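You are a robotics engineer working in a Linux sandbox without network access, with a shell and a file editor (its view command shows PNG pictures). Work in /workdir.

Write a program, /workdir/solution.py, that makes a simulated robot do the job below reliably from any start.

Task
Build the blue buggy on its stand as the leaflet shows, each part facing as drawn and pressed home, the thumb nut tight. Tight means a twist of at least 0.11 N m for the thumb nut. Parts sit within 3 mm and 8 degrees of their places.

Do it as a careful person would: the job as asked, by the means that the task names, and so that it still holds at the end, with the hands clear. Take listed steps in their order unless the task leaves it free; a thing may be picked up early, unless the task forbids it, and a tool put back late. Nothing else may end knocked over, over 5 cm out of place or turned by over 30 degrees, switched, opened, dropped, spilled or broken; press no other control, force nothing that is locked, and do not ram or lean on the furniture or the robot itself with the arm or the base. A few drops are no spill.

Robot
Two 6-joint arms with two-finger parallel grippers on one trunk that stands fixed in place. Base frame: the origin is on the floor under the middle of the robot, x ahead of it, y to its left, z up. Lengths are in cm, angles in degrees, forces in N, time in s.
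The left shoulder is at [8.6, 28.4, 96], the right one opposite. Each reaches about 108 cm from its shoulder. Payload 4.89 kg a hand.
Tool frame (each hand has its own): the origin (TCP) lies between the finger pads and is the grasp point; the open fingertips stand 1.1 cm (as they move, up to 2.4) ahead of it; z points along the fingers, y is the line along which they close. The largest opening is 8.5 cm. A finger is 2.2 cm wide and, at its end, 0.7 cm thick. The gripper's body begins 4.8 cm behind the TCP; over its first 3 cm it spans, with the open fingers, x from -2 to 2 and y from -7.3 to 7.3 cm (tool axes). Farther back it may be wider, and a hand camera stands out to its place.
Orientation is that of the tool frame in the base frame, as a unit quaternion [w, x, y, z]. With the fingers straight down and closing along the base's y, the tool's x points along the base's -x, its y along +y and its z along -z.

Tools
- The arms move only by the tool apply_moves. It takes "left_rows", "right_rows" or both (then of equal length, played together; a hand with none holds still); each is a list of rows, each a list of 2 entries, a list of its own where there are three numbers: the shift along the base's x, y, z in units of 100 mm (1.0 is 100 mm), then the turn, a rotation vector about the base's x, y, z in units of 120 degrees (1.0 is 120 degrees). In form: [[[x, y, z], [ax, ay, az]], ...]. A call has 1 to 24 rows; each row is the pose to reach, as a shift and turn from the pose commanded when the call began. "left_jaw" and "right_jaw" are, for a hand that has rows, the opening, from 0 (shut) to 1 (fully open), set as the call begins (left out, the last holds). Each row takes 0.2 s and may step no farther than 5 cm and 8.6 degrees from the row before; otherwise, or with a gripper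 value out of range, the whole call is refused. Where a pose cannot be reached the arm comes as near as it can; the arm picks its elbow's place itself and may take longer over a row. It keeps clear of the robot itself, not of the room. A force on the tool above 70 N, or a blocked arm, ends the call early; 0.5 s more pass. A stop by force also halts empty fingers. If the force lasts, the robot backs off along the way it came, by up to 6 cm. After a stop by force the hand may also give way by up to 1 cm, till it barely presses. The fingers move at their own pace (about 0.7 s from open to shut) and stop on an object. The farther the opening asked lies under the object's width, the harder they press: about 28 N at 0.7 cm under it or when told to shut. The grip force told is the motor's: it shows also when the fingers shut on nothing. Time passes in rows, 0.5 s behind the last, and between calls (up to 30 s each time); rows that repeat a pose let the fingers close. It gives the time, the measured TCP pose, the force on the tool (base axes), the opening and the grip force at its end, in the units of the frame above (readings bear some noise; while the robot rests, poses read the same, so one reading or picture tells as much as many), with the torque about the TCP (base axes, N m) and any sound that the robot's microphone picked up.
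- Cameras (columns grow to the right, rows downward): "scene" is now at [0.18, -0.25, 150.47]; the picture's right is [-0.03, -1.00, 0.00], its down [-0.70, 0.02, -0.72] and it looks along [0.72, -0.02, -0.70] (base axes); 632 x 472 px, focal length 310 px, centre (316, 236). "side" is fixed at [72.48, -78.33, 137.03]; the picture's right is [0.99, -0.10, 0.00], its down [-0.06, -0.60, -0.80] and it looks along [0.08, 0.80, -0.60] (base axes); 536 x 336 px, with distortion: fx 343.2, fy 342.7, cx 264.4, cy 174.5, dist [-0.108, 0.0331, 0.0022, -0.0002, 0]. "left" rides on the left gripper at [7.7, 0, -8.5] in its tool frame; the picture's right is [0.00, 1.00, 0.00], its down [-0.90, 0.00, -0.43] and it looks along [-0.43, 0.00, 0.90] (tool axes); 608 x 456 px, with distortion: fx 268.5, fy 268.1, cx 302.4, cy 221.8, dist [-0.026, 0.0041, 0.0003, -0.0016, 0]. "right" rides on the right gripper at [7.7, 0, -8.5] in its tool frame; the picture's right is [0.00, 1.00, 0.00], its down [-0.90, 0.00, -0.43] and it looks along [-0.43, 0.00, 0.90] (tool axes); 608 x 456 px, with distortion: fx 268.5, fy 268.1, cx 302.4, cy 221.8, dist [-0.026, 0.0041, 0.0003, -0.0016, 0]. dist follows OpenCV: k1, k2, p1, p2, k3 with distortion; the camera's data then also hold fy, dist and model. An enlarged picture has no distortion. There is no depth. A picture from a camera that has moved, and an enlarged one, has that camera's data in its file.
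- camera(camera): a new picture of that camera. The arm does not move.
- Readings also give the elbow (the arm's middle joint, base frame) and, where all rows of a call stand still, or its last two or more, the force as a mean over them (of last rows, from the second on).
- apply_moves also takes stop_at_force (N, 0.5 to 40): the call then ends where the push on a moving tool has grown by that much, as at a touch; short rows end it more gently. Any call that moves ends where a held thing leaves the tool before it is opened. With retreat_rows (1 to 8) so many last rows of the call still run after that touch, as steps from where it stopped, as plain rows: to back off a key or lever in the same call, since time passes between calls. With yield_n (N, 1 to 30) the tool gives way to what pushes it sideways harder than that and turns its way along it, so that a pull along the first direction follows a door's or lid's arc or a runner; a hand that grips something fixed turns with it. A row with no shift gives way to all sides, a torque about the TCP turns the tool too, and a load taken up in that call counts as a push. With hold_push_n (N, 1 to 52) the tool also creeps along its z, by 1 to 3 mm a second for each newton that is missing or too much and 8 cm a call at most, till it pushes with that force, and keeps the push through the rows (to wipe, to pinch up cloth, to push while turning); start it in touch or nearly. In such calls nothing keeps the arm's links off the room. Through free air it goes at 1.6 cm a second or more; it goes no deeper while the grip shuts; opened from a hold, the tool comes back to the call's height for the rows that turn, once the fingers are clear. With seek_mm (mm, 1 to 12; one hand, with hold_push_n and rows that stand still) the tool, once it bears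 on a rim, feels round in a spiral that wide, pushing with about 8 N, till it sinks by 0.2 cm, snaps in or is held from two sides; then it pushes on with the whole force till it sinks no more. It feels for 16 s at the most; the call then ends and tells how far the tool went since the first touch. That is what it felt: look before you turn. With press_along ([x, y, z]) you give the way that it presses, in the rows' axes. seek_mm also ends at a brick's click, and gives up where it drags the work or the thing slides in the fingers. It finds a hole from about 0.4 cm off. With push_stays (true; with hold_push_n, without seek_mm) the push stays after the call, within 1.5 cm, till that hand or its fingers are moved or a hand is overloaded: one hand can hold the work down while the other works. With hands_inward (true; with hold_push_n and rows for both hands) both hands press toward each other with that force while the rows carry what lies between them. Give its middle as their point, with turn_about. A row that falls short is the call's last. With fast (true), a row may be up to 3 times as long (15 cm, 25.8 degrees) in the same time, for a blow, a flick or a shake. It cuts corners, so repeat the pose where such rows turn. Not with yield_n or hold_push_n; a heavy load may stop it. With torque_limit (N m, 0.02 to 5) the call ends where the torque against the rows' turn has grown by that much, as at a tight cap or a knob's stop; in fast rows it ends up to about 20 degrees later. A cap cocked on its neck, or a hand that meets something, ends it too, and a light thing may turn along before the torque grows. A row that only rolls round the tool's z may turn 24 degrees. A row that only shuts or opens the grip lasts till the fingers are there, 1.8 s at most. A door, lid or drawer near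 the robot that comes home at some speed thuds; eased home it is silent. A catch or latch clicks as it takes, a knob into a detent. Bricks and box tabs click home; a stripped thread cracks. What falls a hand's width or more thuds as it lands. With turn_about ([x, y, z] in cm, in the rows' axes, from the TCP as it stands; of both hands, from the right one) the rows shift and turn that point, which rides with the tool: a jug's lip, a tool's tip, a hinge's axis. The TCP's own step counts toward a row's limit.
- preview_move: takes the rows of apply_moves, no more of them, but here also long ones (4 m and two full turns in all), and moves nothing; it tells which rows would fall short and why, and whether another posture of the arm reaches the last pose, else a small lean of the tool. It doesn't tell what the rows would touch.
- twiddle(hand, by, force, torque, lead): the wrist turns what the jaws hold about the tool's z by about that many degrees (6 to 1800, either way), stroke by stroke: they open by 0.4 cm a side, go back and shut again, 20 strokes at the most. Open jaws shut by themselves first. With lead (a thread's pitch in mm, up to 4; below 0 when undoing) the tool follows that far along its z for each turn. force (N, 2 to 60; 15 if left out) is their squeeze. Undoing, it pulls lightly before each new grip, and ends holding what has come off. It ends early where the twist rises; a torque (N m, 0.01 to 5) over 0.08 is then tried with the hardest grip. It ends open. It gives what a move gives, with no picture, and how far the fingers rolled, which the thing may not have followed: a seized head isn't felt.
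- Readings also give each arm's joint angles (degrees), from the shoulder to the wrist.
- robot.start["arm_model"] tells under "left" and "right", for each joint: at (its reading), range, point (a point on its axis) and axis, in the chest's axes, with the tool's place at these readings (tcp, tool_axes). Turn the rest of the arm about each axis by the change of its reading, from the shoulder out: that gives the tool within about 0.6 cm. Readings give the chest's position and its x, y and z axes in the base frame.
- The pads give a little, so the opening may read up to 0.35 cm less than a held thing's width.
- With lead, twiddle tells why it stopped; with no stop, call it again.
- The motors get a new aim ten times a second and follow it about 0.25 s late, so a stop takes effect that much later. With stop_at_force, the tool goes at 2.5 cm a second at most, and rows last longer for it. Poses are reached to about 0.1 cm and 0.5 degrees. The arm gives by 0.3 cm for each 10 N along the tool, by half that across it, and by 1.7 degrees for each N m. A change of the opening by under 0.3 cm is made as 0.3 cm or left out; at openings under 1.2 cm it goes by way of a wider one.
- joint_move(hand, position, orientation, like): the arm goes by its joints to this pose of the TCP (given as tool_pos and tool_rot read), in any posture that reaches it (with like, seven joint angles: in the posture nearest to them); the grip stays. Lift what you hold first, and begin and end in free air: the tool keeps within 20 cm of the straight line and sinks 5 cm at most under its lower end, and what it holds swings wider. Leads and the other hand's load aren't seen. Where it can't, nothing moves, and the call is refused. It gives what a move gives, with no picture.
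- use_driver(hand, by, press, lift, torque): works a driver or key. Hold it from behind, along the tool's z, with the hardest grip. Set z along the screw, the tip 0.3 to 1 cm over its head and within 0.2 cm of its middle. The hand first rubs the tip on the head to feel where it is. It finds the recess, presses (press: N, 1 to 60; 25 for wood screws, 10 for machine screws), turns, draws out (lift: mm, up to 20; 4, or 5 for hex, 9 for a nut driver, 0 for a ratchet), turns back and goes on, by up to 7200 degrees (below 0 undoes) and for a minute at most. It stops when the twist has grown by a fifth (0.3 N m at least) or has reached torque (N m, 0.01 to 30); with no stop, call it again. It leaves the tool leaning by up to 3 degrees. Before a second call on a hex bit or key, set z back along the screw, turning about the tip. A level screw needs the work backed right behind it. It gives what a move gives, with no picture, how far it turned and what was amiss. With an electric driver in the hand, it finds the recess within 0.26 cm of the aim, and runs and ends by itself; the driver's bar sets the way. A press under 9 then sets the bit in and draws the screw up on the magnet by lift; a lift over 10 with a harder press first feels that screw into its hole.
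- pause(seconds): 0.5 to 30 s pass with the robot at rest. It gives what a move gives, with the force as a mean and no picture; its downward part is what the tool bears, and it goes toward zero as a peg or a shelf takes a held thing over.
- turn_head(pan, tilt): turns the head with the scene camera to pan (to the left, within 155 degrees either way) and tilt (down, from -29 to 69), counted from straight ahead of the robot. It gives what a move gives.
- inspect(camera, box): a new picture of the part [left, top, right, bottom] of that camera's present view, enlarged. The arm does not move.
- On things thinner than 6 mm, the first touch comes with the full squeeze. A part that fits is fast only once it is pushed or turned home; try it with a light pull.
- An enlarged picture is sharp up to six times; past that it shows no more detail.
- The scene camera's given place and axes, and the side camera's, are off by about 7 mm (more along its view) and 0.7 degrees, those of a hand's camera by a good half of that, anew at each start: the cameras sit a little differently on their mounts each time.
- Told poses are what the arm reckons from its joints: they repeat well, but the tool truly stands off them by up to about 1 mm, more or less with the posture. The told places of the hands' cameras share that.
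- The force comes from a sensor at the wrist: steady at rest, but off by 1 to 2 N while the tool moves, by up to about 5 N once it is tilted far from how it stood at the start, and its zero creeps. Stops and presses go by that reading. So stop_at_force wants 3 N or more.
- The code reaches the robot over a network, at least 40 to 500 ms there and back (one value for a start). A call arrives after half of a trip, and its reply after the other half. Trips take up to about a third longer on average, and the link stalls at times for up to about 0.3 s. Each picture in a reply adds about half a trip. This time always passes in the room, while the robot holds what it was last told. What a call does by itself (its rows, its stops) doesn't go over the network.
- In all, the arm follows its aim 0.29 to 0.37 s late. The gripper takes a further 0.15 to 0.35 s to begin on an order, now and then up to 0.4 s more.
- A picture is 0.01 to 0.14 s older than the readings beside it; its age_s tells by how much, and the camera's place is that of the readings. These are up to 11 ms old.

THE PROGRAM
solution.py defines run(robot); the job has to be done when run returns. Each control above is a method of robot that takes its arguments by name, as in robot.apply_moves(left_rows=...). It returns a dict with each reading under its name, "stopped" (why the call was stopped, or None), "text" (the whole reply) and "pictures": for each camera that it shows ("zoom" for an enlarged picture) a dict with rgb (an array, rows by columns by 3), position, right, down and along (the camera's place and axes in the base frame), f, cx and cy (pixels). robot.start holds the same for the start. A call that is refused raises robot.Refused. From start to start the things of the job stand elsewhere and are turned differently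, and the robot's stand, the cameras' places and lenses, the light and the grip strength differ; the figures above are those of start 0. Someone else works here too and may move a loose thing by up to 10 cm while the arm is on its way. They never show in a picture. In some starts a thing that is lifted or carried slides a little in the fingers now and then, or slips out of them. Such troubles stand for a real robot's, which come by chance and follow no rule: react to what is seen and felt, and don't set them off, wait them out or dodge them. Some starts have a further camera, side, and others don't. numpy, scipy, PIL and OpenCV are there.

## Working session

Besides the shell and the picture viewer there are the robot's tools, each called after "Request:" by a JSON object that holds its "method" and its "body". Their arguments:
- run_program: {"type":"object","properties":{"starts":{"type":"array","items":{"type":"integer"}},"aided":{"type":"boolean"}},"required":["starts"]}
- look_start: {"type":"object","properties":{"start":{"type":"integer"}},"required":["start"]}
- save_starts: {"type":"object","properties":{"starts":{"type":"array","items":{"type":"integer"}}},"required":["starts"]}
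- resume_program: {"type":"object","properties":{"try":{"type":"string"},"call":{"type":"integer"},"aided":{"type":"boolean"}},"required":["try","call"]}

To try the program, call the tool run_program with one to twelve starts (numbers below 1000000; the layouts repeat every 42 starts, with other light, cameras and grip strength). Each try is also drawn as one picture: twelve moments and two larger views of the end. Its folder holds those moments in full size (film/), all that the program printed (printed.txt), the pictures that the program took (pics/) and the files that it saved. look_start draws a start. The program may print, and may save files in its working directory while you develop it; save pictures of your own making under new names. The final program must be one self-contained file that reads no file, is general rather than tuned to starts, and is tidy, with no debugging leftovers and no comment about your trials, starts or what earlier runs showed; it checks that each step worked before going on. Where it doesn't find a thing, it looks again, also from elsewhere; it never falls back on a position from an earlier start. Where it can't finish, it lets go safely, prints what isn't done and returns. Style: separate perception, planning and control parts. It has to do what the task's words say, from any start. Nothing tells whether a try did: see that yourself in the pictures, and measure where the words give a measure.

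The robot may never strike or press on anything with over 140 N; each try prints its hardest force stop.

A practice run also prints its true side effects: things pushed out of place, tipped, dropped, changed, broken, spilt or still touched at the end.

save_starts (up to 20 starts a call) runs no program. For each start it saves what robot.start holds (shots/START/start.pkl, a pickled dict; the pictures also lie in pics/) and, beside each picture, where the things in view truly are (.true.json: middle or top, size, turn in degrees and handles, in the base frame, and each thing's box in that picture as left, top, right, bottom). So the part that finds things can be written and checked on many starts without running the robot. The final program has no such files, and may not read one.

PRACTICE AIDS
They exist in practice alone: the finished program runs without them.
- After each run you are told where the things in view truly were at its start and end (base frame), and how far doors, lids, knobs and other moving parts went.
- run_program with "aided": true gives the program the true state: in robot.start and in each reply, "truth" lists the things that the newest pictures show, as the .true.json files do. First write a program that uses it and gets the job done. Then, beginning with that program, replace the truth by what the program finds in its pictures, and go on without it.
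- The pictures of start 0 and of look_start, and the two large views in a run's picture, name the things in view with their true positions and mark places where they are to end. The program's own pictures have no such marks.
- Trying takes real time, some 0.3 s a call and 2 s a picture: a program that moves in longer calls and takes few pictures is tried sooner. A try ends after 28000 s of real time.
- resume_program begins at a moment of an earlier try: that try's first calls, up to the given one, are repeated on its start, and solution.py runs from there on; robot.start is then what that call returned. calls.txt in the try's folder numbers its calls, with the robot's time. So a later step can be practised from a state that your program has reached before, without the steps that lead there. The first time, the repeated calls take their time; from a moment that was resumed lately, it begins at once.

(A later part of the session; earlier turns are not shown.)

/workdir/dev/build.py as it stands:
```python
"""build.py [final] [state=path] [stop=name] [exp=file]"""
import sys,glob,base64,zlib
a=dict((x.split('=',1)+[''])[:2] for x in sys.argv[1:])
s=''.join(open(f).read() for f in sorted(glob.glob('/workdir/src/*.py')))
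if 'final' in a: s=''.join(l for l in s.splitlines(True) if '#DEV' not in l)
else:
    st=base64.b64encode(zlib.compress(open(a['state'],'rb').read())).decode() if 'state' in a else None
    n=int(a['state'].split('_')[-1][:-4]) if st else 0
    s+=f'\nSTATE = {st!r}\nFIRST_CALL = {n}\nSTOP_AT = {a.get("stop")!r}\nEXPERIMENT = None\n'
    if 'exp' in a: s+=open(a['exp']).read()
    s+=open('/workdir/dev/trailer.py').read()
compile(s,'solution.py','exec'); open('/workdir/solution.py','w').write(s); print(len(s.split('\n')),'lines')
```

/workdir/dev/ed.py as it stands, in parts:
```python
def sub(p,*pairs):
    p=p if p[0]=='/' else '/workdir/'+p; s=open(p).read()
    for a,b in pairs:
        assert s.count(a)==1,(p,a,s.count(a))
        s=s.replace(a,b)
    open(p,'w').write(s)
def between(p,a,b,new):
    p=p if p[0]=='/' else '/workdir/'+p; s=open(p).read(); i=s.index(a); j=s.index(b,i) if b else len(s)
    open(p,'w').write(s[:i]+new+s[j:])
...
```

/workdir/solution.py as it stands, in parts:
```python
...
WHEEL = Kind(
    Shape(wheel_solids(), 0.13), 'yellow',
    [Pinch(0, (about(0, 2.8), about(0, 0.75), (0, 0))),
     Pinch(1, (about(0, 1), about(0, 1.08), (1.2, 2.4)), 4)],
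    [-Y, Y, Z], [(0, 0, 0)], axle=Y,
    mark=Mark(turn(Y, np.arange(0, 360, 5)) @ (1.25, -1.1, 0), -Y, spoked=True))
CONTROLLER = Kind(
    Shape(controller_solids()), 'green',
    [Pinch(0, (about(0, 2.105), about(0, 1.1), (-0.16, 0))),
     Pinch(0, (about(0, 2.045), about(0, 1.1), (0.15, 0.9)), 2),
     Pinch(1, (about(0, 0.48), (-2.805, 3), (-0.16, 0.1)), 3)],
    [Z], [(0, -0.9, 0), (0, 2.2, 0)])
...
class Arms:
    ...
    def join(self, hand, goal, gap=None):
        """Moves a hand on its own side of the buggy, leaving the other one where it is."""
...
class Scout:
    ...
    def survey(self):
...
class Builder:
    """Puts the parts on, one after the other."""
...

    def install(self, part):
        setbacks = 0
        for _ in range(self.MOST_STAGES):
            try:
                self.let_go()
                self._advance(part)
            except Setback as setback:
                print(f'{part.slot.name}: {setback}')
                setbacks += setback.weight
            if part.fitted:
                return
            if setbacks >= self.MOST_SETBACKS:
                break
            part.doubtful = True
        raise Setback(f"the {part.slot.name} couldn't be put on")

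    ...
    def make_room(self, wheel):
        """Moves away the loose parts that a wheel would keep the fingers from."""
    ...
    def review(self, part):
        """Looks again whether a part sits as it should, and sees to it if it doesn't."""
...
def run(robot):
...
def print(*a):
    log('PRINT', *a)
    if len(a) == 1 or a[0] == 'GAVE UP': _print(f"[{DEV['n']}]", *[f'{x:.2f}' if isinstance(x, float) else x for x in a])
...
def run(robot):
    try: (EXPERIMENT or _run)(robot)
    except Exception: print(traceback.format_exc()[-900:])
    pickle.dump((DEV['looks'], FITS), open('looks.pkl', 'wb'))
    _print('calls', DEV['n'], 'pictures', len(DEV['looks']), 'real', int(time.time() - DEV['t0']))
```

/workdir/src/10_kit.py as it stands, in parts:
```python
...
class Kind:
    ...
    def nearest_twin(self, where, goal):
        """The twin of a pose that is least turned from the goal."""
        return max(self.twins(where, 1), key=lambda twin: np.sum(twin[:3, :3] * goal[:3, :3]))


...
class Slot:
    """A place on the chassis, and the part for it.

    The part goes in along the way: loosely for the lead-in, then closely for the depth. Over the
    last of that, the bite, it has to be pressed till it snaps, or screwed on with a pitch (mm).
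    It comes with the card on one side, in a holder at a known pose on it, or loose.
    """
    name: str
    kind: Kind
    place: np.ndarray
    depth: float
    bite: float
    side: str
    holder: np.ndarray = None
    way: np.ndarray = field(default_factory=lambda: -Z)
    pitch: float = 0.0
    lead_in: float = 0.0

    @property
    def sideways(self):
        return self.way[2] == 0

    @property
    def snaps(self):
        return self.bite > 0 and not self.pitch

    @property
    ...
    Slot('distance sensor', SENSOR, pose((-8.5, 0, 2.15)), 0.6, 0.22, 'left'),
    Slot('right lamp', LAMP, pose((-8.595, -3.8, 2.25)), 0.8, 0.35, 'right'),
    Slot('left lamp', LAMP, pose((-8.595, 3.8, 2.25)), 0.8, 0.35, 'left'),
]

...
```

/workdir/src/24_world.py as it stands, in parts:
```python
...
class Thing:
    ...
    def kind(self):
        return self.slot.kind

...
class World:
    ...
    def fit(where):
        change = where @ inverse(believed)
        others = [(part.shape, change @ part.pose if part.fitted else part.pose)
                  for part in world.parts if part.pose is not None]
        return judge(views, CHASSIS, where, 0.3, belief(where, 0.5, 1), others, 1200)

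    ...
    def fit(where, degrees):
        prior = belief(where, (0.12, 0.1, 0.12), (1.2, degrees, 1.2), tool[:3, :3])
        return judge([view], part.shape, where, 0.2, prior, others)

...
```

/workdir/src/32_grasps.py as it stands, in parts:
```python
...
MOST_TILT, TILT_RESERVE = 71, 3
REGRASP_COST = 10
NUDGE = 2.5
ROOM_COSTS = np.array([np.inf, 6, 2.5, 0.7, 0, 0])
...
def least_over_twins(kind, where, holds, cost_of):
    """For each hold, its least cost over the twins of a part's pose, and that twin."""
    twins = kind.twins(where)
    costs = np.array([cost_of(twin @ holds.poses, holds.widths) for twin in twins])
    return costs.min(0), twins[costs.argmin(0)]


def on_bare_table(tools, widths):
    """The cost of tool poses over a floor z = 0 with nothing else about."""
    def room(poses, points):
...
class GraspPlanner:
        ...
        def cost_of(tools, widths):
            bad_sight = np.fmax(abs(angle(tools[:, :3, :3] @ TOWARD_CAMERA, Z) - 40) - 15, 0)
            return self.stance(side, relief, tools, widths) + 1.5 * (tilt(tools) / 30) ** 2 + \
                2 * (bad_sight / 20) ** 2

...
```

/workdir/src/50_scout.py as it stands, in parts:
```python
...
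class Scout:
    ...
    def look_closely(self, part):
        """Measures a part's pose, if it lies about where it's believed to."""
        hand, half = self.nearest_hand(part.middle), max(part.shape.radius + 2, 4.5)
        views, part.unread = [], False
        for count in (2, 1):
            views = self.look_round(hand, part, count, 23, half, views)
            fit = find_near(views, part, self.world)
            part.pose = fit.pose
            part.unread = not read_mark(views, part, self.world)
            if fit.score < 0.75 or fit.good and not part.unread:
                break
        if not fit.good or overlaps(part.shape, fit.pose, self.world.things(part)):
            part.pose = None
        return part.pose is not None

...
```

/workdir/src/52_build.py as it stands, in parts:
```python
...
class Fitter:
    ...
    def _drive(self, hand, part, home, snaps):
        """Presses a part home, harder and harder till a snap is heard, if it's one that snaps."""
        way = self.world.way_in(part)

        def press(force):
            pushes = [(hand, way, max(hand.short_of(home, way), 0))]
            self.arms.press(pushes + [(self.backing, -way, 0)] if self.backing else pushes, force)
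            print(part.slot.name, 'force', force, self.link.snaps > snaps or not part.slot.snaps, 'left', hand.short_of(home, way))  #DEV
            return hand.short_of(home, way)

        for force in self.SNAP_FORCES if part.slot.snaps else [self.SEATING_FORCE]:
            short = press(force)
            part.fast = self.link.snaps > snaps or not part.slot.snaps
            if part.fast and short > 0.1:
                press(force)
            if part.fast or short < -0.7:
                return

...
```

```bash
cd /workdir && cat dev/ed.py && cp -r src /workdir/dev/src_026 && cd dev && python3 - <<'E'
from ed import *
sub(G,('''    """For each hold, its least cost over the twins of a part's pose, and that twin."""
    twins = kind.twins(where)
    costs = np.array([cost_of(twin @ holds.poses, holds.widths) for twin in twins])
''','''    """For each hold, its least cost over the twins of a part's pose, and that twin.

    A part without an axle is rather kept facing as it is.
    """
    twins = kind.twins(where)
    costs = np.array([cost_of(twin @ holds.poses, holds.widths) for twin in twins])
    costs[1:] += TURN_OVER_COST * (kind.axle is None)
'''),('REGRASP_COST = 10\n','REGRASP_COST, TURN_OVER_COST = 10, 6\n'))
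sub(S,('''            part.pose = fit.pose
            part.unread = not read_mark''','''            part.pose = part.kind.nearest_twin(fit.pose, part.pose)
            part.unread = not read_mark'''))
sub(K,('''    It comes with the card on one side, in a holder at a known pose on it, or loose.
''','''    It comes with the card on one side, in a holder at a known pose on it, or loose. The most force
    is less where a push bears outside the stand's supports and could tip the buggy.
'''),('''    lead_in: float = 0.0
''','''    lead_in: float = 0.0
    most_force: float = 32.0
'''),("0.8, 0.35, 'right'),\n    Slot('left lamp'","0.8, 0.35, 'right', most_force=20),\n    Slot('left lamp'"),("0.8, 0.35, 'left'),\n]","0.8, 0.35, 'left', most_force=20),\n]"))
sub(B,('''            if part.fast or short < -0.7:
''','''            if part.fast or short < -0.7 or force >= part.slot.most_force:
'''))
E
cd .. && cat src/22_search.py | head -195; awk 'length>104' src/*.py | wc -l; awk 'length>100' src/*.py | wc -l
```

```text
def sub(p,*pairs):
    p=p if p[0]=='/' else '/workdir/'+p; s=open(p).read()
    for a,b in pairs:
        assert s.count(a)==1,(p,a,s.count(a))
        s=s.replace(a,b)
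    open(p,'w').write(s)
def between(p,a,b,new):
    p=p if p[0]=='/' else '/workdir/'+p; s=open(p).read(); i=s.index(a); j=s.index(b,i) if b else len(s)
    open(p,'w').write(s[:i]+new+s[j:])
K,V,F,W,N,G,R,C,S,B=(f'src/{n}.py' for n in '10_kit 20_views 22_search 24_world 30_kinematics 32_grasps 34_routes 40_control 50_scout 52_build'.split()); GEO='src/05_geometry.py'

def colour_features(rgb):
    """Two chroma coordinates and the log of the brightness, for table-balanced colours."""
    red, green, blue = np.moveaxis(rgb, -1, 0)
    total = red + green + blue + 0.25
    return np.stack([(red - green) / total, (red + green - 2 * blue) / (2 * total),
                     np.log(total / 3.25)], -1)


@lru_cache(None)
def paint_table():
    """For a grid of balanced colours, the chance of each paint."""
    levels = (np.arange(64) + 0.5) / 28
    features = colour_features(np.stack(np.meshgrid(levels, levels, levels, indexing='ij'), -1))
    odds = []
    for name in PAINTS:
        hue, chroma, light, *spreads = PAINT_COLOURS[name]
        local = (features @ turn(Z, hue) - [chroma, 0, light]) / spreads
        odds.append((1 + (local ** 2).sum(-1) / 8) ** -5.5 / np.prod(spreads))
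    odds = np.stack(odds, -1).reshape(-1, len(PAINTS))
    return (odds / (odds.sum(1, keepdims=True) + 0.05)).astype(np.float32)


def paint_chances(view, rgb):
    cells = np.minimum(rgb / view.camera.white * 28, 63).astype(int)
    return paint_table()[(cells[..., 0] * 64 + cells[..., 1]) * 64 + cells[..., 2]]


def learn_white(views):
    """Takes the bare table's colour in some pictures of one camera as its white."""
    colours = np.concatenate([v.rgb[::3, ::3].reshape(-1, 3) for v in views])
    grey = colours[np.ptp(colours, axis=1) < 0.25 * colours.max(1)]
    grey = grey[grey.mean(1) > 0.65 * np.percentile(grey.mean(1), 80)]
    views[0].camera.white = np.median(grey, axis=0)


def paint_weights(paints):
    """Weights of skin samples that give small patches of colour a fair say."""
    weights = (np.bincount(paints, minlength=1)[paints] + 4.0) ** -0.5
    return np.where(paints == PAINTS.index('silver'), 0, weights)


def paint_match(views, shape, where, others=()):
    """How well the colours in the pictures agree with the shape at this pose."""
    total, weight = 0.0, 1.0
    for view in views:
        points, paints = shape.skin(apply(inverse(where), view.eye))
        points = apply(where, points)
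        seen = view.shows(points, others)
        if seen.any():
            colours = view.sample(view.project(points[seen])[None])[0]
            weights = paint_weights(paints[seen])
            total += weights @ paint_chances(view, colours)[np.arange(seen.sum()), paints[seen]]
            weight += weights.sum()
    return total / weight


def judge(views, shape, where, spread=0.2, prior=None, others=(), most=400):
    """Refines a pose, and scores its colours as well."""
    fit = refine(views, shape, where, spread, prior, others, most)
    fit.paint = paint_match(views, shape, fit.pose, others)
    return fit


def judge_lying(views, shape, where, spread, floor, others, most=400):
    """Judges a pose, and notes how much deeper it is in the floor than the views can account for."""
    fit = judge(views, shape, where, spread, None, others, most)
    fit.sunk = max(floor - apply(fit.pose, shape.outline)[:, 2].min() - 0.5 / len(views), 0)
    return fit


class Finder:
    """Searches pictures for one shape over many rotations, by sliding point templates."""

    EDGE_POINTS, SKIN_POINTS, HALO_POINTS, BINS = 60, 36, 14, 8
    SIGHTS = sphere_points(320)

    def __init__(self, shape, cell):
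        self.shape, self.cell = shape, cell
        self.main_paint = np.bincount(shape.paints[shape.skin_solid]).argmax()
        self.templates = {}

    def _template(self, sight):
        """Edge, skin and halo points as seen along one sight line, with normals and paints."""
        if sight not in self.templates:
            shape, chance = self.shape, np.random.default_rng(sight)
            eye = shape.middle + self.SIGHTS[sight] * max(30, 4 * shape.radius)
            _, edges, normals, weights = shape.contour(eye, 300)
            halo = edges + 2 * self.cell * normals
            halo = halo[~shape.hides(2 * halo - eye, eye)]
            skin, paints = shape.skin(eye)
            picks = [chance.choice(len(w), n, len(w) < 2 * n, w / w.sum()) for w, n in (
                (weights ** 2, self.EDGE_POINTS), (paint_weights(paints) + 1e-6, self.SKIN_POINTS),
                (np.ones(len(halo)), self.HALO_POINTS))]
            points = np.concatenate([edges[picks[0]], skin[picks[1]], halo[picks[2]]])
            self.templates[sight] = points - shape.middle, normals[picks[0]], paints[picks[1]]
        return self.templates[sight]

    def _responses(self, view, centre, axes, half):
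        """Maps of edge direction and of paint, on a grid square to the line of sight."""
        fine = int(np.clip(self.cell * view.scale(centre) / 1.5, 1, 4))
        size = 2 * half + 1
        ticks = ((np.arange(size * fine) + 0.5) / fine - size / 2) * self.cell
        grid = centre + ticks[None, :, None] * axes[0] + ticks[:, None, None] * axes[1]
        blur = max(0.7, 0.4 * self.cell * view.scale(centre) / fine)
        rgb = view.sample(view.project(grid), cv2.GaussianBlur(view.rgb, (0, 0), blur))
        level = cv2.blur(rgb.mean(2), (5, 5)) + 40
        dx, dy = (cv2.Sobel(rgb, cv2.CV_32F, *d) / 8 for d in ((1, 0), (0, 1)))
        xx, yy, xy = ((p * q).sum(2) for p, q in ((dx, dx), (dy, dy), (dx, dy)))
        contrast = np.maximum(np.sqrt(xx + yy) - 1.2, 0) / level
        strength, direction = contrast / (contrast + 0.04), 0.5 * np.arctan2(2 * xy, xx - yy)
        maps = [strength * np.cos(direction - k * np.pi / self.BINS) ** 8 for k in range(self.BINS)]
        chances = paint_chances(view, rgb)
        maps += [*np.moveaxis(chances, -1, 0), 1 - chances[..., self.main_paint]]
        maps = np.array(maps).reshape(-1, size, fine, size, fine)
        maps = np.concatenate([maps[:self.BINS].max((2, 4)), maps[self.BINS:].mean((2, 4))])
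        return (100 * maps + 150 * ndimage.maximum_filter(maps, (1, 3, 3))).astype(np.uint8)

    def _slide(self, view, centre, rotations, shifts):
        """The score of each rotation at each shift across the line of sight."""
        toward, distance = unit(view.eye - centre), norm(view.eye - centre)
        across = unit(np.cross(toward, view.pose[:3, 1]))
        axes = np.array([across, np.cross(toward, across), toward])
        reach = int(1.15 * self.shape.radius / self.cell) + 4
        windows = sliding_window_view(self._responses(view, centre, axes, reach + shifts),
                                      (2 * shifts + 1,) * 2, axis=(1, 2))
        sights, which = np.unique((toward @ rotations @ self.SIGHTS.T).argmax(1), return_inverse=True)
        points, normals, paints = (np.array(t)[which] for t in zip(*map(self._template, sights)))
        onto = (axes @ rotations).transpose(0, 2, 1)
        points, normals = points @ onto, normals @ onto
        cells = np.rint(points[..., :2] / (1 - points[..., 2:] / distance) / self.cell).astype(int)
        cells = np.clip(cells + reach, 0, 2 * reach)
        bins = np.rint(np.arctan2(normals[..., 1], normals[..., 0]) / np.pi * self.BINS).astype(int)
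        halo = np.full((len(rotations), self.HALO_POINTS), self.BINS + len(PAINTS))
        channels = np.concatenate([bins % self.BINS, self.BINS + paints, halo], axis=1)
        scores = np.zeros((len(rotations), 2 * shifts + 1, 2 * shifts + 1), np.uint16)
        for k in range(channels.shape[1]):
            scores += windows[channels[:, k], cells[:, k, 1], cells[:, k, 0]]
        return scores, axes

    def guesses(self, views, centre, reach, rotations, places, count):
        """The best distinct poses; places gives, for a rotation, where the middle may lie."""
        shifts = int((reach + 0.5) / self.cell) + 1
        slid = [self._slide(view, centre, rotations, shifts) for view in views]
        found = []
        for k in np.argsort(-sum(s.max((1, 2)).astype(int) for s, _ in slid))[:400]:
            middles = places(rotations[k])
            total = np.zeros(len(middles))
            for view, (scores, axes) in zip(views, slid):
                local = (middles - centre) @ axes.T
                cells = local[:, :2] / (1 - local[:, 2:] / norm(view.eye - centre)) / self.cell
                cells = np.rint(cells).astype(int) + shifts
                inside = np.all((cells >= 0) & (cells <= 2 * shifts), axis=1)
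                total[inside] += scores[k, cells[inside, 1], cells[inside, 0]]
            origin = middles[total.argmax()] - rotations[k] @ self.shape.middle
            found.append((total.max(), pose(origin, rotations[k])))
        chosen = []
        for _, where in sorted(found, key=lambda f: -f[0]):
            if all(np.sum(where[:3, :3] * c[:3, :3]) < 2.88 or
                   norm(where[:3, 3] - c[:3, 3]) > 4 * self.cell for c in chosen):
                chosen.append(where)
                if len(chosen) == count:
                    break
        return chosen

    def lying(self, views, centre, reach, rotations, floors, count=14, others=()):
        """The best fit with the middle over a place near centre and the foot on one of the floors."""
        ticks = np.arange(-reach, reach + 1e-6, self.cell)
        feet = grid(ticks + centre[0], ticks + centre[1], floors)
        outline = self.shape.outline - self.shape.middle
        guesses = self.guesses(views, centre, reach, rotations,
                               lambda rot: feet - Z * (outline @ rot[2]).min(), count)
        fits = sorted((judge_lying(views, self.shape, where, 2 * self.cell, min(floors), others, 160)
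                       for where in guesses), key=lambda fit: -fit.score)
        return max((judge_lying(views, self.shape, fit.pose, 0.2, min(floors), others)
                    for fit in fits[:3]), key=lambda fit: fit.score)


def spins(ups, step):
    """The rotations that turn one of these directions of a part upward, at every heading."""
    return np.concatenate([turn(Z, np.arange(0, 360, step)) @ shortest_turn(up, Z) for up in ups])


@lru_cache(None)
def finder(shape):
    return Finder(shape, 0.2 if shape.radius < 8 else 0.4)


@lru_cache(None)
def any_rotation():
    return np.concatenate([spins(sphere_points(90), 15), spins([X, -X, Y, -Y, Z, -Z], 10)])
3
37
```

```bash
cd /workdir && grep -n "def run" -A48 dev/trailer.py; awk 'length>100 {print FILENAME": "FNR": "length}' src/*.py | tr '\n' ';' | sed 's/src\///g'
```

```text
119:def run(robot):
120-    try: (EXPERIMENT or _run)(robot)
121-    except Exception: print(traceback.format_exc()[-900:])
122-    pickle.dump((DEV['looks'], FITS), open('looks.pkl', 'wb'))
123-    _print('calls', DEV['n'], 'pictures', len(DEV['looks']), 'real', int(time.time() - DEV['t0']))
10_kit.py: 81: 102;10_kit.py: 82: 101;10_kit.py: 195: 102;10_kit.py: 276: 101;20_views.py: 154: 101;20_views.py: 199: 102;22_search.py: 66: 101;22_search.py: 127: 102;22_search.py: 167: 102;22_search.py: 173: 101;24_world.py: 84: 104;24_world.py: 101: 101;24_world.py: 204: 103;24_world.py: 255: 101;30_kinematics.py: 25: 103;30_kinematics.py: 51: 102;30_kinematics.py: 53: 101;30_kinematics.py: 68: 102;30_kinematics.py: 97: 105;32_grasps.py: 43: 102;32_grasps.py: 198: 101;32_grasps.py: 203: 101;32_grasps.py: 290: 102;32_grasps.py: 350: 102;32_grasps.py: 366: 102;32_grasps.py: 368: 106;34_routes.py: 28: 101;34_routes.py: 56: 101;34_routes.py: 98: 102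;40_control.py: 178: 101;40_control.py: 204: 103;40_control.py: 232: 101;50_scout.py: 56: 101;52_build.py: 183: 101;52_build.py: 203: 101;52_build.py: 230: 137;52_build.py: 266: 103;
```

```bash
cd /workdir && sed -n 88,118p dev/trailer.py; cat src/30_kinematics.py
```

```text
    if STOP_AT and part.slot.name == STOP_AT: raise Setback('dev stop')
    log('===== install', part.slot.name, 'from call', DEV['n'], 'real', int(time.time() - DEV['t0']))
    try: _install(self, part)
    except Setback as e:
        print('GAVE UP', e)
        if self.world.chassis.doubtful: raise
Builder.install = install
_review = Builder.review
Builder.review = lambda self, part: part.fitted and _review(self, part)
_init = Builder.__init__
def init(self, robot):
    state = STATE and pickle.loads(zlib.decompress(base64.b64decode(STATE)))
    if state:
        class Resumed:
            start = {**state['start'], **{k: v for k, v in robot.start.items() if k != 'pictures'}}
            def __getattr__(s, n): return getattr(robot, n)
        for p in Resumed.start['pictures'].values(): p['rgb'] = np.zeros(p['shape'])
        _init(self, Resumed()); w = self.world
        w.chassis.pose, w.stand.pose, w.level, w.edge, w.bare_places = (state[k] for k in ('chassis', 'stand', 'level', 'edge', 'bare'))
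        for s, c in w.cards.items(): c.pose = state['cards'][s]
        for p, v in zip(w.parts, state['parts']): p.pose, p.fitted, p.doubtful = v
        h = self.scout.head; h.told, h.camera.error, h.camera.white = state['head']
        for s, h in self.arms.hands.items(): h.camera.error, h.camera.white, h.mount = state['hands'][s]
        self.scout.survey = lambda: None
    else: _init(self, robot)
    st = state['start'] if state else robot.start
    DEV['start'] = {**{k: st[k] for k in ('arm_model', 'chest position', 'chest axes')},
                    'pictures': {n: {**{k: v for k, v in p.items() if k != 'rgb'}, 'shape': p['rgb'].shape} for n, p in st['pictures'].items()}}
    DEV['builder'] = self
Builder.__init__ = init
_run = run


# ======================================================================================
# Planning
# ======================================================================================

def cone(axis, a, b, value, sign):
    """The angle about the axis that brings the dot product of a and b to the value."""
    fixed = (a @ axis) * (b @ axis)
    along, across = dot(a, b) - fixed, dot(np.cross(axis, a), b)
    ratio = (value - fixed) / np.hypot(along, across)
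    opening = np.arccos(np.where(abs(ratio) <= 1, ratio, np.nan))
    return np.degrees(np.arctan2(across, along) + sign * opening)


class Kinematics:
    """One six-joint arm with three parallel axes, kept in the posture that it starts in."""

    def __init__(self, model, chest):
        joints = np.flatnonzero(norm(np.array(model['axis'])) > 0.5)
        self.start, self.limits = (np.array(model[k])[joints] for k in ('at', 'range'))
        self.points = apply(chest, np.array(model['point'])[joints])
        self.axes = unit(np.array(model['axis'])[joints]) @ chest[:3, :3].T
        self.tool = chest @ pose(model['tcp'], squared(model['tool_axes']))
        self.wrist = self.points[5] + self.axes[5] * ((self.points[4] - self.points[5]) @ self.axes[5])
        self.posture = min(itertools.product(BOTH, repeat=3), key=lambda signs: np.nan_to_num(
            norm(self.solve(self.tool[None], signs)[0] - self.start), nan=np.inf))

    def forward(self, joints):
        """The tool's poses, and a point on each joint, for rows of joint angles."""
        chain, points = np.eye(4)[None].repeat(len(joints), 0), []
        for point, axis, change in zip(self.points, self.axes, (joints - self.start).T):
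            points.append(apply(chain, point[None])[:, 0])
            rot = turn(axis, change)
            chain = chain @ pose(point - rot @ point, rot)
        return chain @ self.tool, np.stack(points, 1)

    def solve(self, tools, posture=None):
        """Joint angles for a stack of tool poses; NaN where a pose is out of reach."""
        shoulder, flip, elbow = posture or self.posture
        points, axes, hinge = self.points, self.axes, self.axes[1]
        change = tools @ inverse(self.tool)
        wrist = apply(change, self.wrist[None])[:, 0] - points[0]
        pan = cone(axes[0], hinge, wrist, hinge @ (self.wrist - points[0]), shoulder)
        back = turn(axes[0], -pan)
        rest = back @ change[:, :3, :3]
        bend = cone(axes[4], axes[5], hinge, rest @ axes[5] @ hinge, flip)
        roll = swing(axes[5], hinge @ rest, hinge @ turn(axes[4], bend))
        pitch = rest @ turn(axes[5], -roll) @ turn(axes[4], -bend)
        flat = np.eye(3) - np.outer(hinge, hinge)
        span = (rotate(back, wrist) + points[0] - pitch @ (self.wrist - points[3]) - points[1]) @ flat
        upper, fore = (points[2] - points[1]) @ flat, (points[3] - points[2]) @ flat
        fold = cone(axes[2], fore, upper, (dot(span, span) - upper @ upper - fore @ fore) / 2, elbow)
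        lift = swing(hinge, upper + turn(axes[2], fold) @ fore, span)
        nod = (swing(hinge, axes[4], pitch @ axes[4]) - lift - fold * (axes[2] @ hinge)) \
            * (axes[3] @ hinge)
        middle = self.limits.mean(1)
        joints = (self.start + np.c_[pan, lift, fold, nod, bend, roll] - middle + 180) % 360
        joints += middle - 180
        joints[~np.all((joints >= self.limits[:, 0]) & (joints <= self.limits[:, 1]), 1)] = np.nan
        return joints

    def strain(self, joints):
        """A cost that grows toward the arm's limits, singular postures and folds onto itself."""
        spare = np.minimum(joints - self.limits[:, 0], self.limits[:, 1] - joints).min(1)
        fold, bend, roll = joints[:, [2, 4, 5]].T
        camera_to_forearm = 149 + (roll + 100) ** 2 / 80 - bend
        spare = np.minimum.reduce([spare - 4, fold - 12, 72 - abs(abs(bend) - 90), camera_to_forearm])
        ease = np.exp(-np.fmax(spare, 0) / 8)
        return np.where(spare > 0, 2 * ease + 8 * ease ** 4, np.inf)


class Relief:
    """The height of everything on the table, grown by several margins."""

    CELL, MARGINS = 0.1, (0.08, 0.2, 0.35, 0.6, 1.2)

    def __init__(self, world, *but):
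        self.corner = np.array([world.edge - 12, world.chassis.pose[1, 3] - 64])
        self.wall = world.stand.pose[1, 3] + ROOM_TO_WALL
        heights = np.full((680, 1280), world.level, np.float32)
        heights[:int(11 / self.CELL)] = 0
        for shape, where in world.things(*but):
            for solid, planes in zip(shape.solids, shape.solid_planes):
                self._raise(heights, apply(where, solid.corners), planes @ inverse(where), solid)
        self.grown = [self._grow(heights, margin / self.CELL) + margin for margin in self.MARGINS]
        self.roof = self._grow(self.grown[-1][::10, ::10].copy(), 5)

    @staticmethod
    def _grow(heights, cells):
        size = 2 * round(cells) + 1
        return cv2.dilate(heights, cv2.getStructuringElement(cv2.MORPH_ELLIPSE, (size, size)))

    def _raise(self, heights, corners, planes, solid):
        """Draws one convex solid."""
        low, high = (np.clip((end[:2] - self.corner) / self.CELL, 0, heights.shape).astype(int)
                     for end in (corners.min(0) - solid.rounding, corners.max(0) + solid.rounding + 0.1))
        window = heights[low[0]:high[0], low[1]:high[1]]
        centres = self.corner + (grid(*map(np.arange, low, high)) + 0.5) * self.CELL
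        slopes = np.where(abs(planes[:, 2]) < 1e-4, 1e-4, planes[:, 2])
        levels = -(centres @ planes[:, :2].T + planes[:, 3] - 0.02) / slopes
        top, bottom = levels[:, slopes > 0].min(1), levels[:, slopes < 0].max(1)
        np.maximum(window, np.where(top >= bottom, top, 0).reshape(window.shape), out=window)

    def _above(self, heights, points, cell):
        cells = ((points[..., :2] - self.corner) / cell).astype(np.int32)
        cells = np.clip(cells, 0, np.array(heights.shape, np.int32) - 1)
        return points[..., 2] > heights[cells[..., 0], cells[..., 1]]

    def sunk(self, points, level=0):
        """For each set of points, the share of them that lies within a margin of things."""
        return 1 - self._above(self.grown[level], points, self.CELL).mean(-1)

    def room(self, poses, points, least=0):
        """For each pose, how many of the margins the points that it carries keep."""
        kept = np.zeros(len(poses), int)
        for start in range(0, len(poses), 300):
            clear = np.arange(start, min(start + 300, len(poses)))
            placed = apply(poses[clear].astype(np.float32), points.astype(np.float32))
            for level in range(least, len(self.grown)):
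                above = self._above(self.grown[level], placed, self.CELL).all(1)
                clear, placed = clear[above], placed[above]
                kept[clear] = level + 1
        return kept

    def admits(self, arm, joints):
        """For rows of joint angles, whether the arm stays off the wall and above everything."""
        points = arm.forward(np.nan_to_num(joints))[1]
        return np.all(points[..., 1] < self.wall - ARM_RADIUS, axis=1) & \
            self._above(self.roof, points[:, 3:] - WRIST_RADIUS * Z, 10 * self.CELL).all(1)


def hull_points(solids, spacing):
    """Points along the solids' edges and over their faces."""
    points = []
    for solid in solids:
        for triangle in solid.corners[ConvexHull(solid.corners).simplices]:
            count = int(norm(triangle - np.roll(triangle, 1, 0)).max() / spacing * 2) + 1
            shares = grid(*[np.arange(count + 1) / count] * 2)
            shares = shares[shares.sum(1) < 1.001]
            points.append(np.c_[shares, 1 - shares.sum(1)] @ triangle)
    points = np.concatenate([solid.corners for solid in solids] + points)
    first = np.unique(np.rint(points / spacing), axis=0, return_index=True)[1]
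    return np.concatenate([solid.corners for solid in solids] + [points[first]])


@lru_cache(256)
def gripper_points(gap, sweep):
    """Points on the fingers, and on the rest of the hand, as it opens from a gap by a sweep."""
    return hull_points(finger_solids(gap, sweep), 0.4), hull_points(hand_solids(gap + sweep), 1.3)


def all_gripper_points(gap):
    return np.concatenate(gripper_points(round(float(gap), 1), 0))
```

```bash
cd /workdir/dev && python3 - <<'E'
from ed import *
between(B,'def run(robot):',None,'''def run(robot):
    builder = Builder(robot)
    for step in (builder.build, builder.let_go, builder.arms.park_both):
        try:
            step()
        except (Setback, ArithmeticError, LookupError, ValueError) as trouble:
            print(f'Stopped: {trouble}.')
    builder.report()
''')
sub(B,('''    def install(self, part):
''','''    def build(self):
        self.scout.survey()
        for part in self.world.parts:
            if part.kind is WHEEL:
                self.make_room(part)
            self.install(part)
        for part in self.world.parts[:-1]:
            if part.slot.snaps and part.kind is not CONTROLLER:
                self.review(part)

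    def report(self):
        missing = [part.slot.name for part in self.world.parts if not part.fitted]
        unsure = [part.slot.name for part in self.world.parts if part.fitted and not part.fast]
        if missing:
            print(f"Not done: {', '.join(missing)}.")
        if unsure:
            print(f"In place, but not found to snap home or come tight: {', '.join(unsure)}.")
        if not missing and not unsure:
            print('The buggy is built.')

    def install(self, part):
        """Takes a part into its slot; after a setback it's looked for and taken anew."""
'''))
E
cd .. && python3 dev/build.py final && cp solution.py /tmp/before_fmt.py && awk 'length>100 && !/#DEV/ {print FILENAME":"FNR":"$0}' src/*.py | sed 's/^src\///'
```

```text
2878 lines
10_kit.py:81:              *walls((3.35, 10.45), (side * 3.98, side * 6.52), (CARD_THICKNESS, 1.05), 0.25, 'pink'),
10_kit.py:82:              *walls((4.6, 9.4), (-side * 2.98, -side * 6.02), (CARD_THICKNESS, 1.15), 0.35, 'pink')]
10_kit.py:195:    """What alone tells a part from its half turn about z: an orange patch, or spokes, on one face."""
10_kit.py:276:    [X, -X, Y, -Y, -Z], [(0, 0, 0)], mark=Mark(grid((-0.25, 0, 0.25), (0.6, 0.72, 0.84), [0.75]), Z))
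20_views.py:154:        """Whether edges and colours agree; in shade or glare, many edges make up for the colours."""
20_views.py:199:                matrix, vector = matrix + prior[1], vector + prior[1] @ twist_between(where, prior[0])
22_search.py:66:    """Judges a pose, and notes how much deeper it is in the floor than the views can account for."""
22_search.py:127:        sights, which = np.unique((toward @ rotations @ self.SIGHTS.T).argmax(1), return_inverse=True)
22_search.py:167:        """The best fit with the middle over a place near centre and the foot on one of the floors."""
22_search.py:173:        fits = sorted((judge_lying(views, self.shape, where, 2 * self.cell, min(floors), others, 160)
24_world.py:84:        lowest, highest = min(*floors, CARD_THICKNESS), min(3.2 * max(floors) + 0.4, STAND_HEIGHT + 4.5)
24_world.py:101:    peaks = np.argwhere((smooth == ndimage.maximum_filter(smooth, int(3 * width))) & (smooth > 0.04))
24_world.py:204:    xs, ys = world.edge + np.arange(0.6, 22, 0.25), world.chassis.pose[1, 3] + np.arange(-50, 50, 0.25)
24_world.py:255:                                            0.6 + 0.4 * shape.radius, rotations, [floor], 6, others))
30_kinematics.py:25:        self.wrist = self.points[5] + self.axes[5] * ((self.points[4] - self.points[5]) @ self.axes[5])
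30_kinematics.py:51:        span = (rotate(back, wrist) + points[0] - pitch @ (self.wrist - points[3]) - points[1]) @ flat
30_kinematics.py:53:        fold = cone(axes[2], fore, upper, (dot(span, span) - upper @ upper - fore @ fore) / 2, elbow)
30_kinematics.py:68:        spare = np.minimum.reduce([spare - 4, fold - 12, 72 - abs(abs(bend) - 90), camera_to_forearm])
30_kinematics.py:97:                     for end in (corners.min(0) - solid.rounding, corners.max(0) + solid.rounding + 0.1))
32_grasps.py:43:        costs = pinch.cost + 6 * np.fmax(0.75 - bite, 0) + 1.5 * off_centre + 0.5 * abs(offsets[:, 0])
32_grasps.py:198:        """The cost still to come after either hand takes a part by each hold, and from each rest."""
32_grasps.py:203:        held = fitting = np.array([self.fitting(side, relief, part, holds)[0] for side in self.arms])
32_grasps.py:290:        spots = spots[(relief.room(pose(spots), yard(kind.shape)) >= 3) & (spots[:, 0] > brink + 1.5)]
32_grasps.py:350:        before, after = np.fmax(self.world.edge + part.shape.radius + 4 - foot[0] - [0, stroke[0]], 0)
32_grasps.py:366:        target = apply(part.pose, point) + way * (skin[norm(np.cross(skin, way)) < reach] @ way).min()
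32_grasps.py:368:            rots = np.concatenate([turn(Y, -lean) @ outlook(np.arange(0, 360, 15), 0) for lean in (0, 8)])
34_routes.py:28:        if distance > ROW_STEP or degrees > ROW_TURN or abs(joints[k] - joints[kept[-1]]).max() > 10:
34_routes.py:56:                    return straight_path(start, up), thinned(arm, path), straight_path(over, goal, 1)
34_routes.py:98:        costs = self.costs + np.nan_to_num(abs(self.joints - self.arm.solve(here[None])).sum(1)) / 200
40_control.py:178:        points = [all_gripper_points(self.gap), all_gripper_points(self.gap if gap is None else gap)]
40_control.py:204:        """Drives hands on, each along a way and by some play, till the force is reached; eases off."""
40_control.py:232:        legs = plan_route(hand.arm, Relief(self.world, hand.load), hand.aim, goal, hand.outline(gap))
50_scout.py:56:            tool = sighting_poses(hand.mount, target, 28, outlook(-SIDES[hand.side] * heading, lean))
52_build.py:183:        if not slot.too_deep < hand.short_of(home, way) < slot.depth + slot.lead_in + self.MET_EARLY:
52_build.py:203:                            belief(world.chassis.pose, 0.15, 0.3), world.things(world.chassis), 1200)
52_build.py:266:            helper.glide(shifted(helper.pose, 2 * SIDES[helper.side] * self.world.chassis.pose[:3, 1]))
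```

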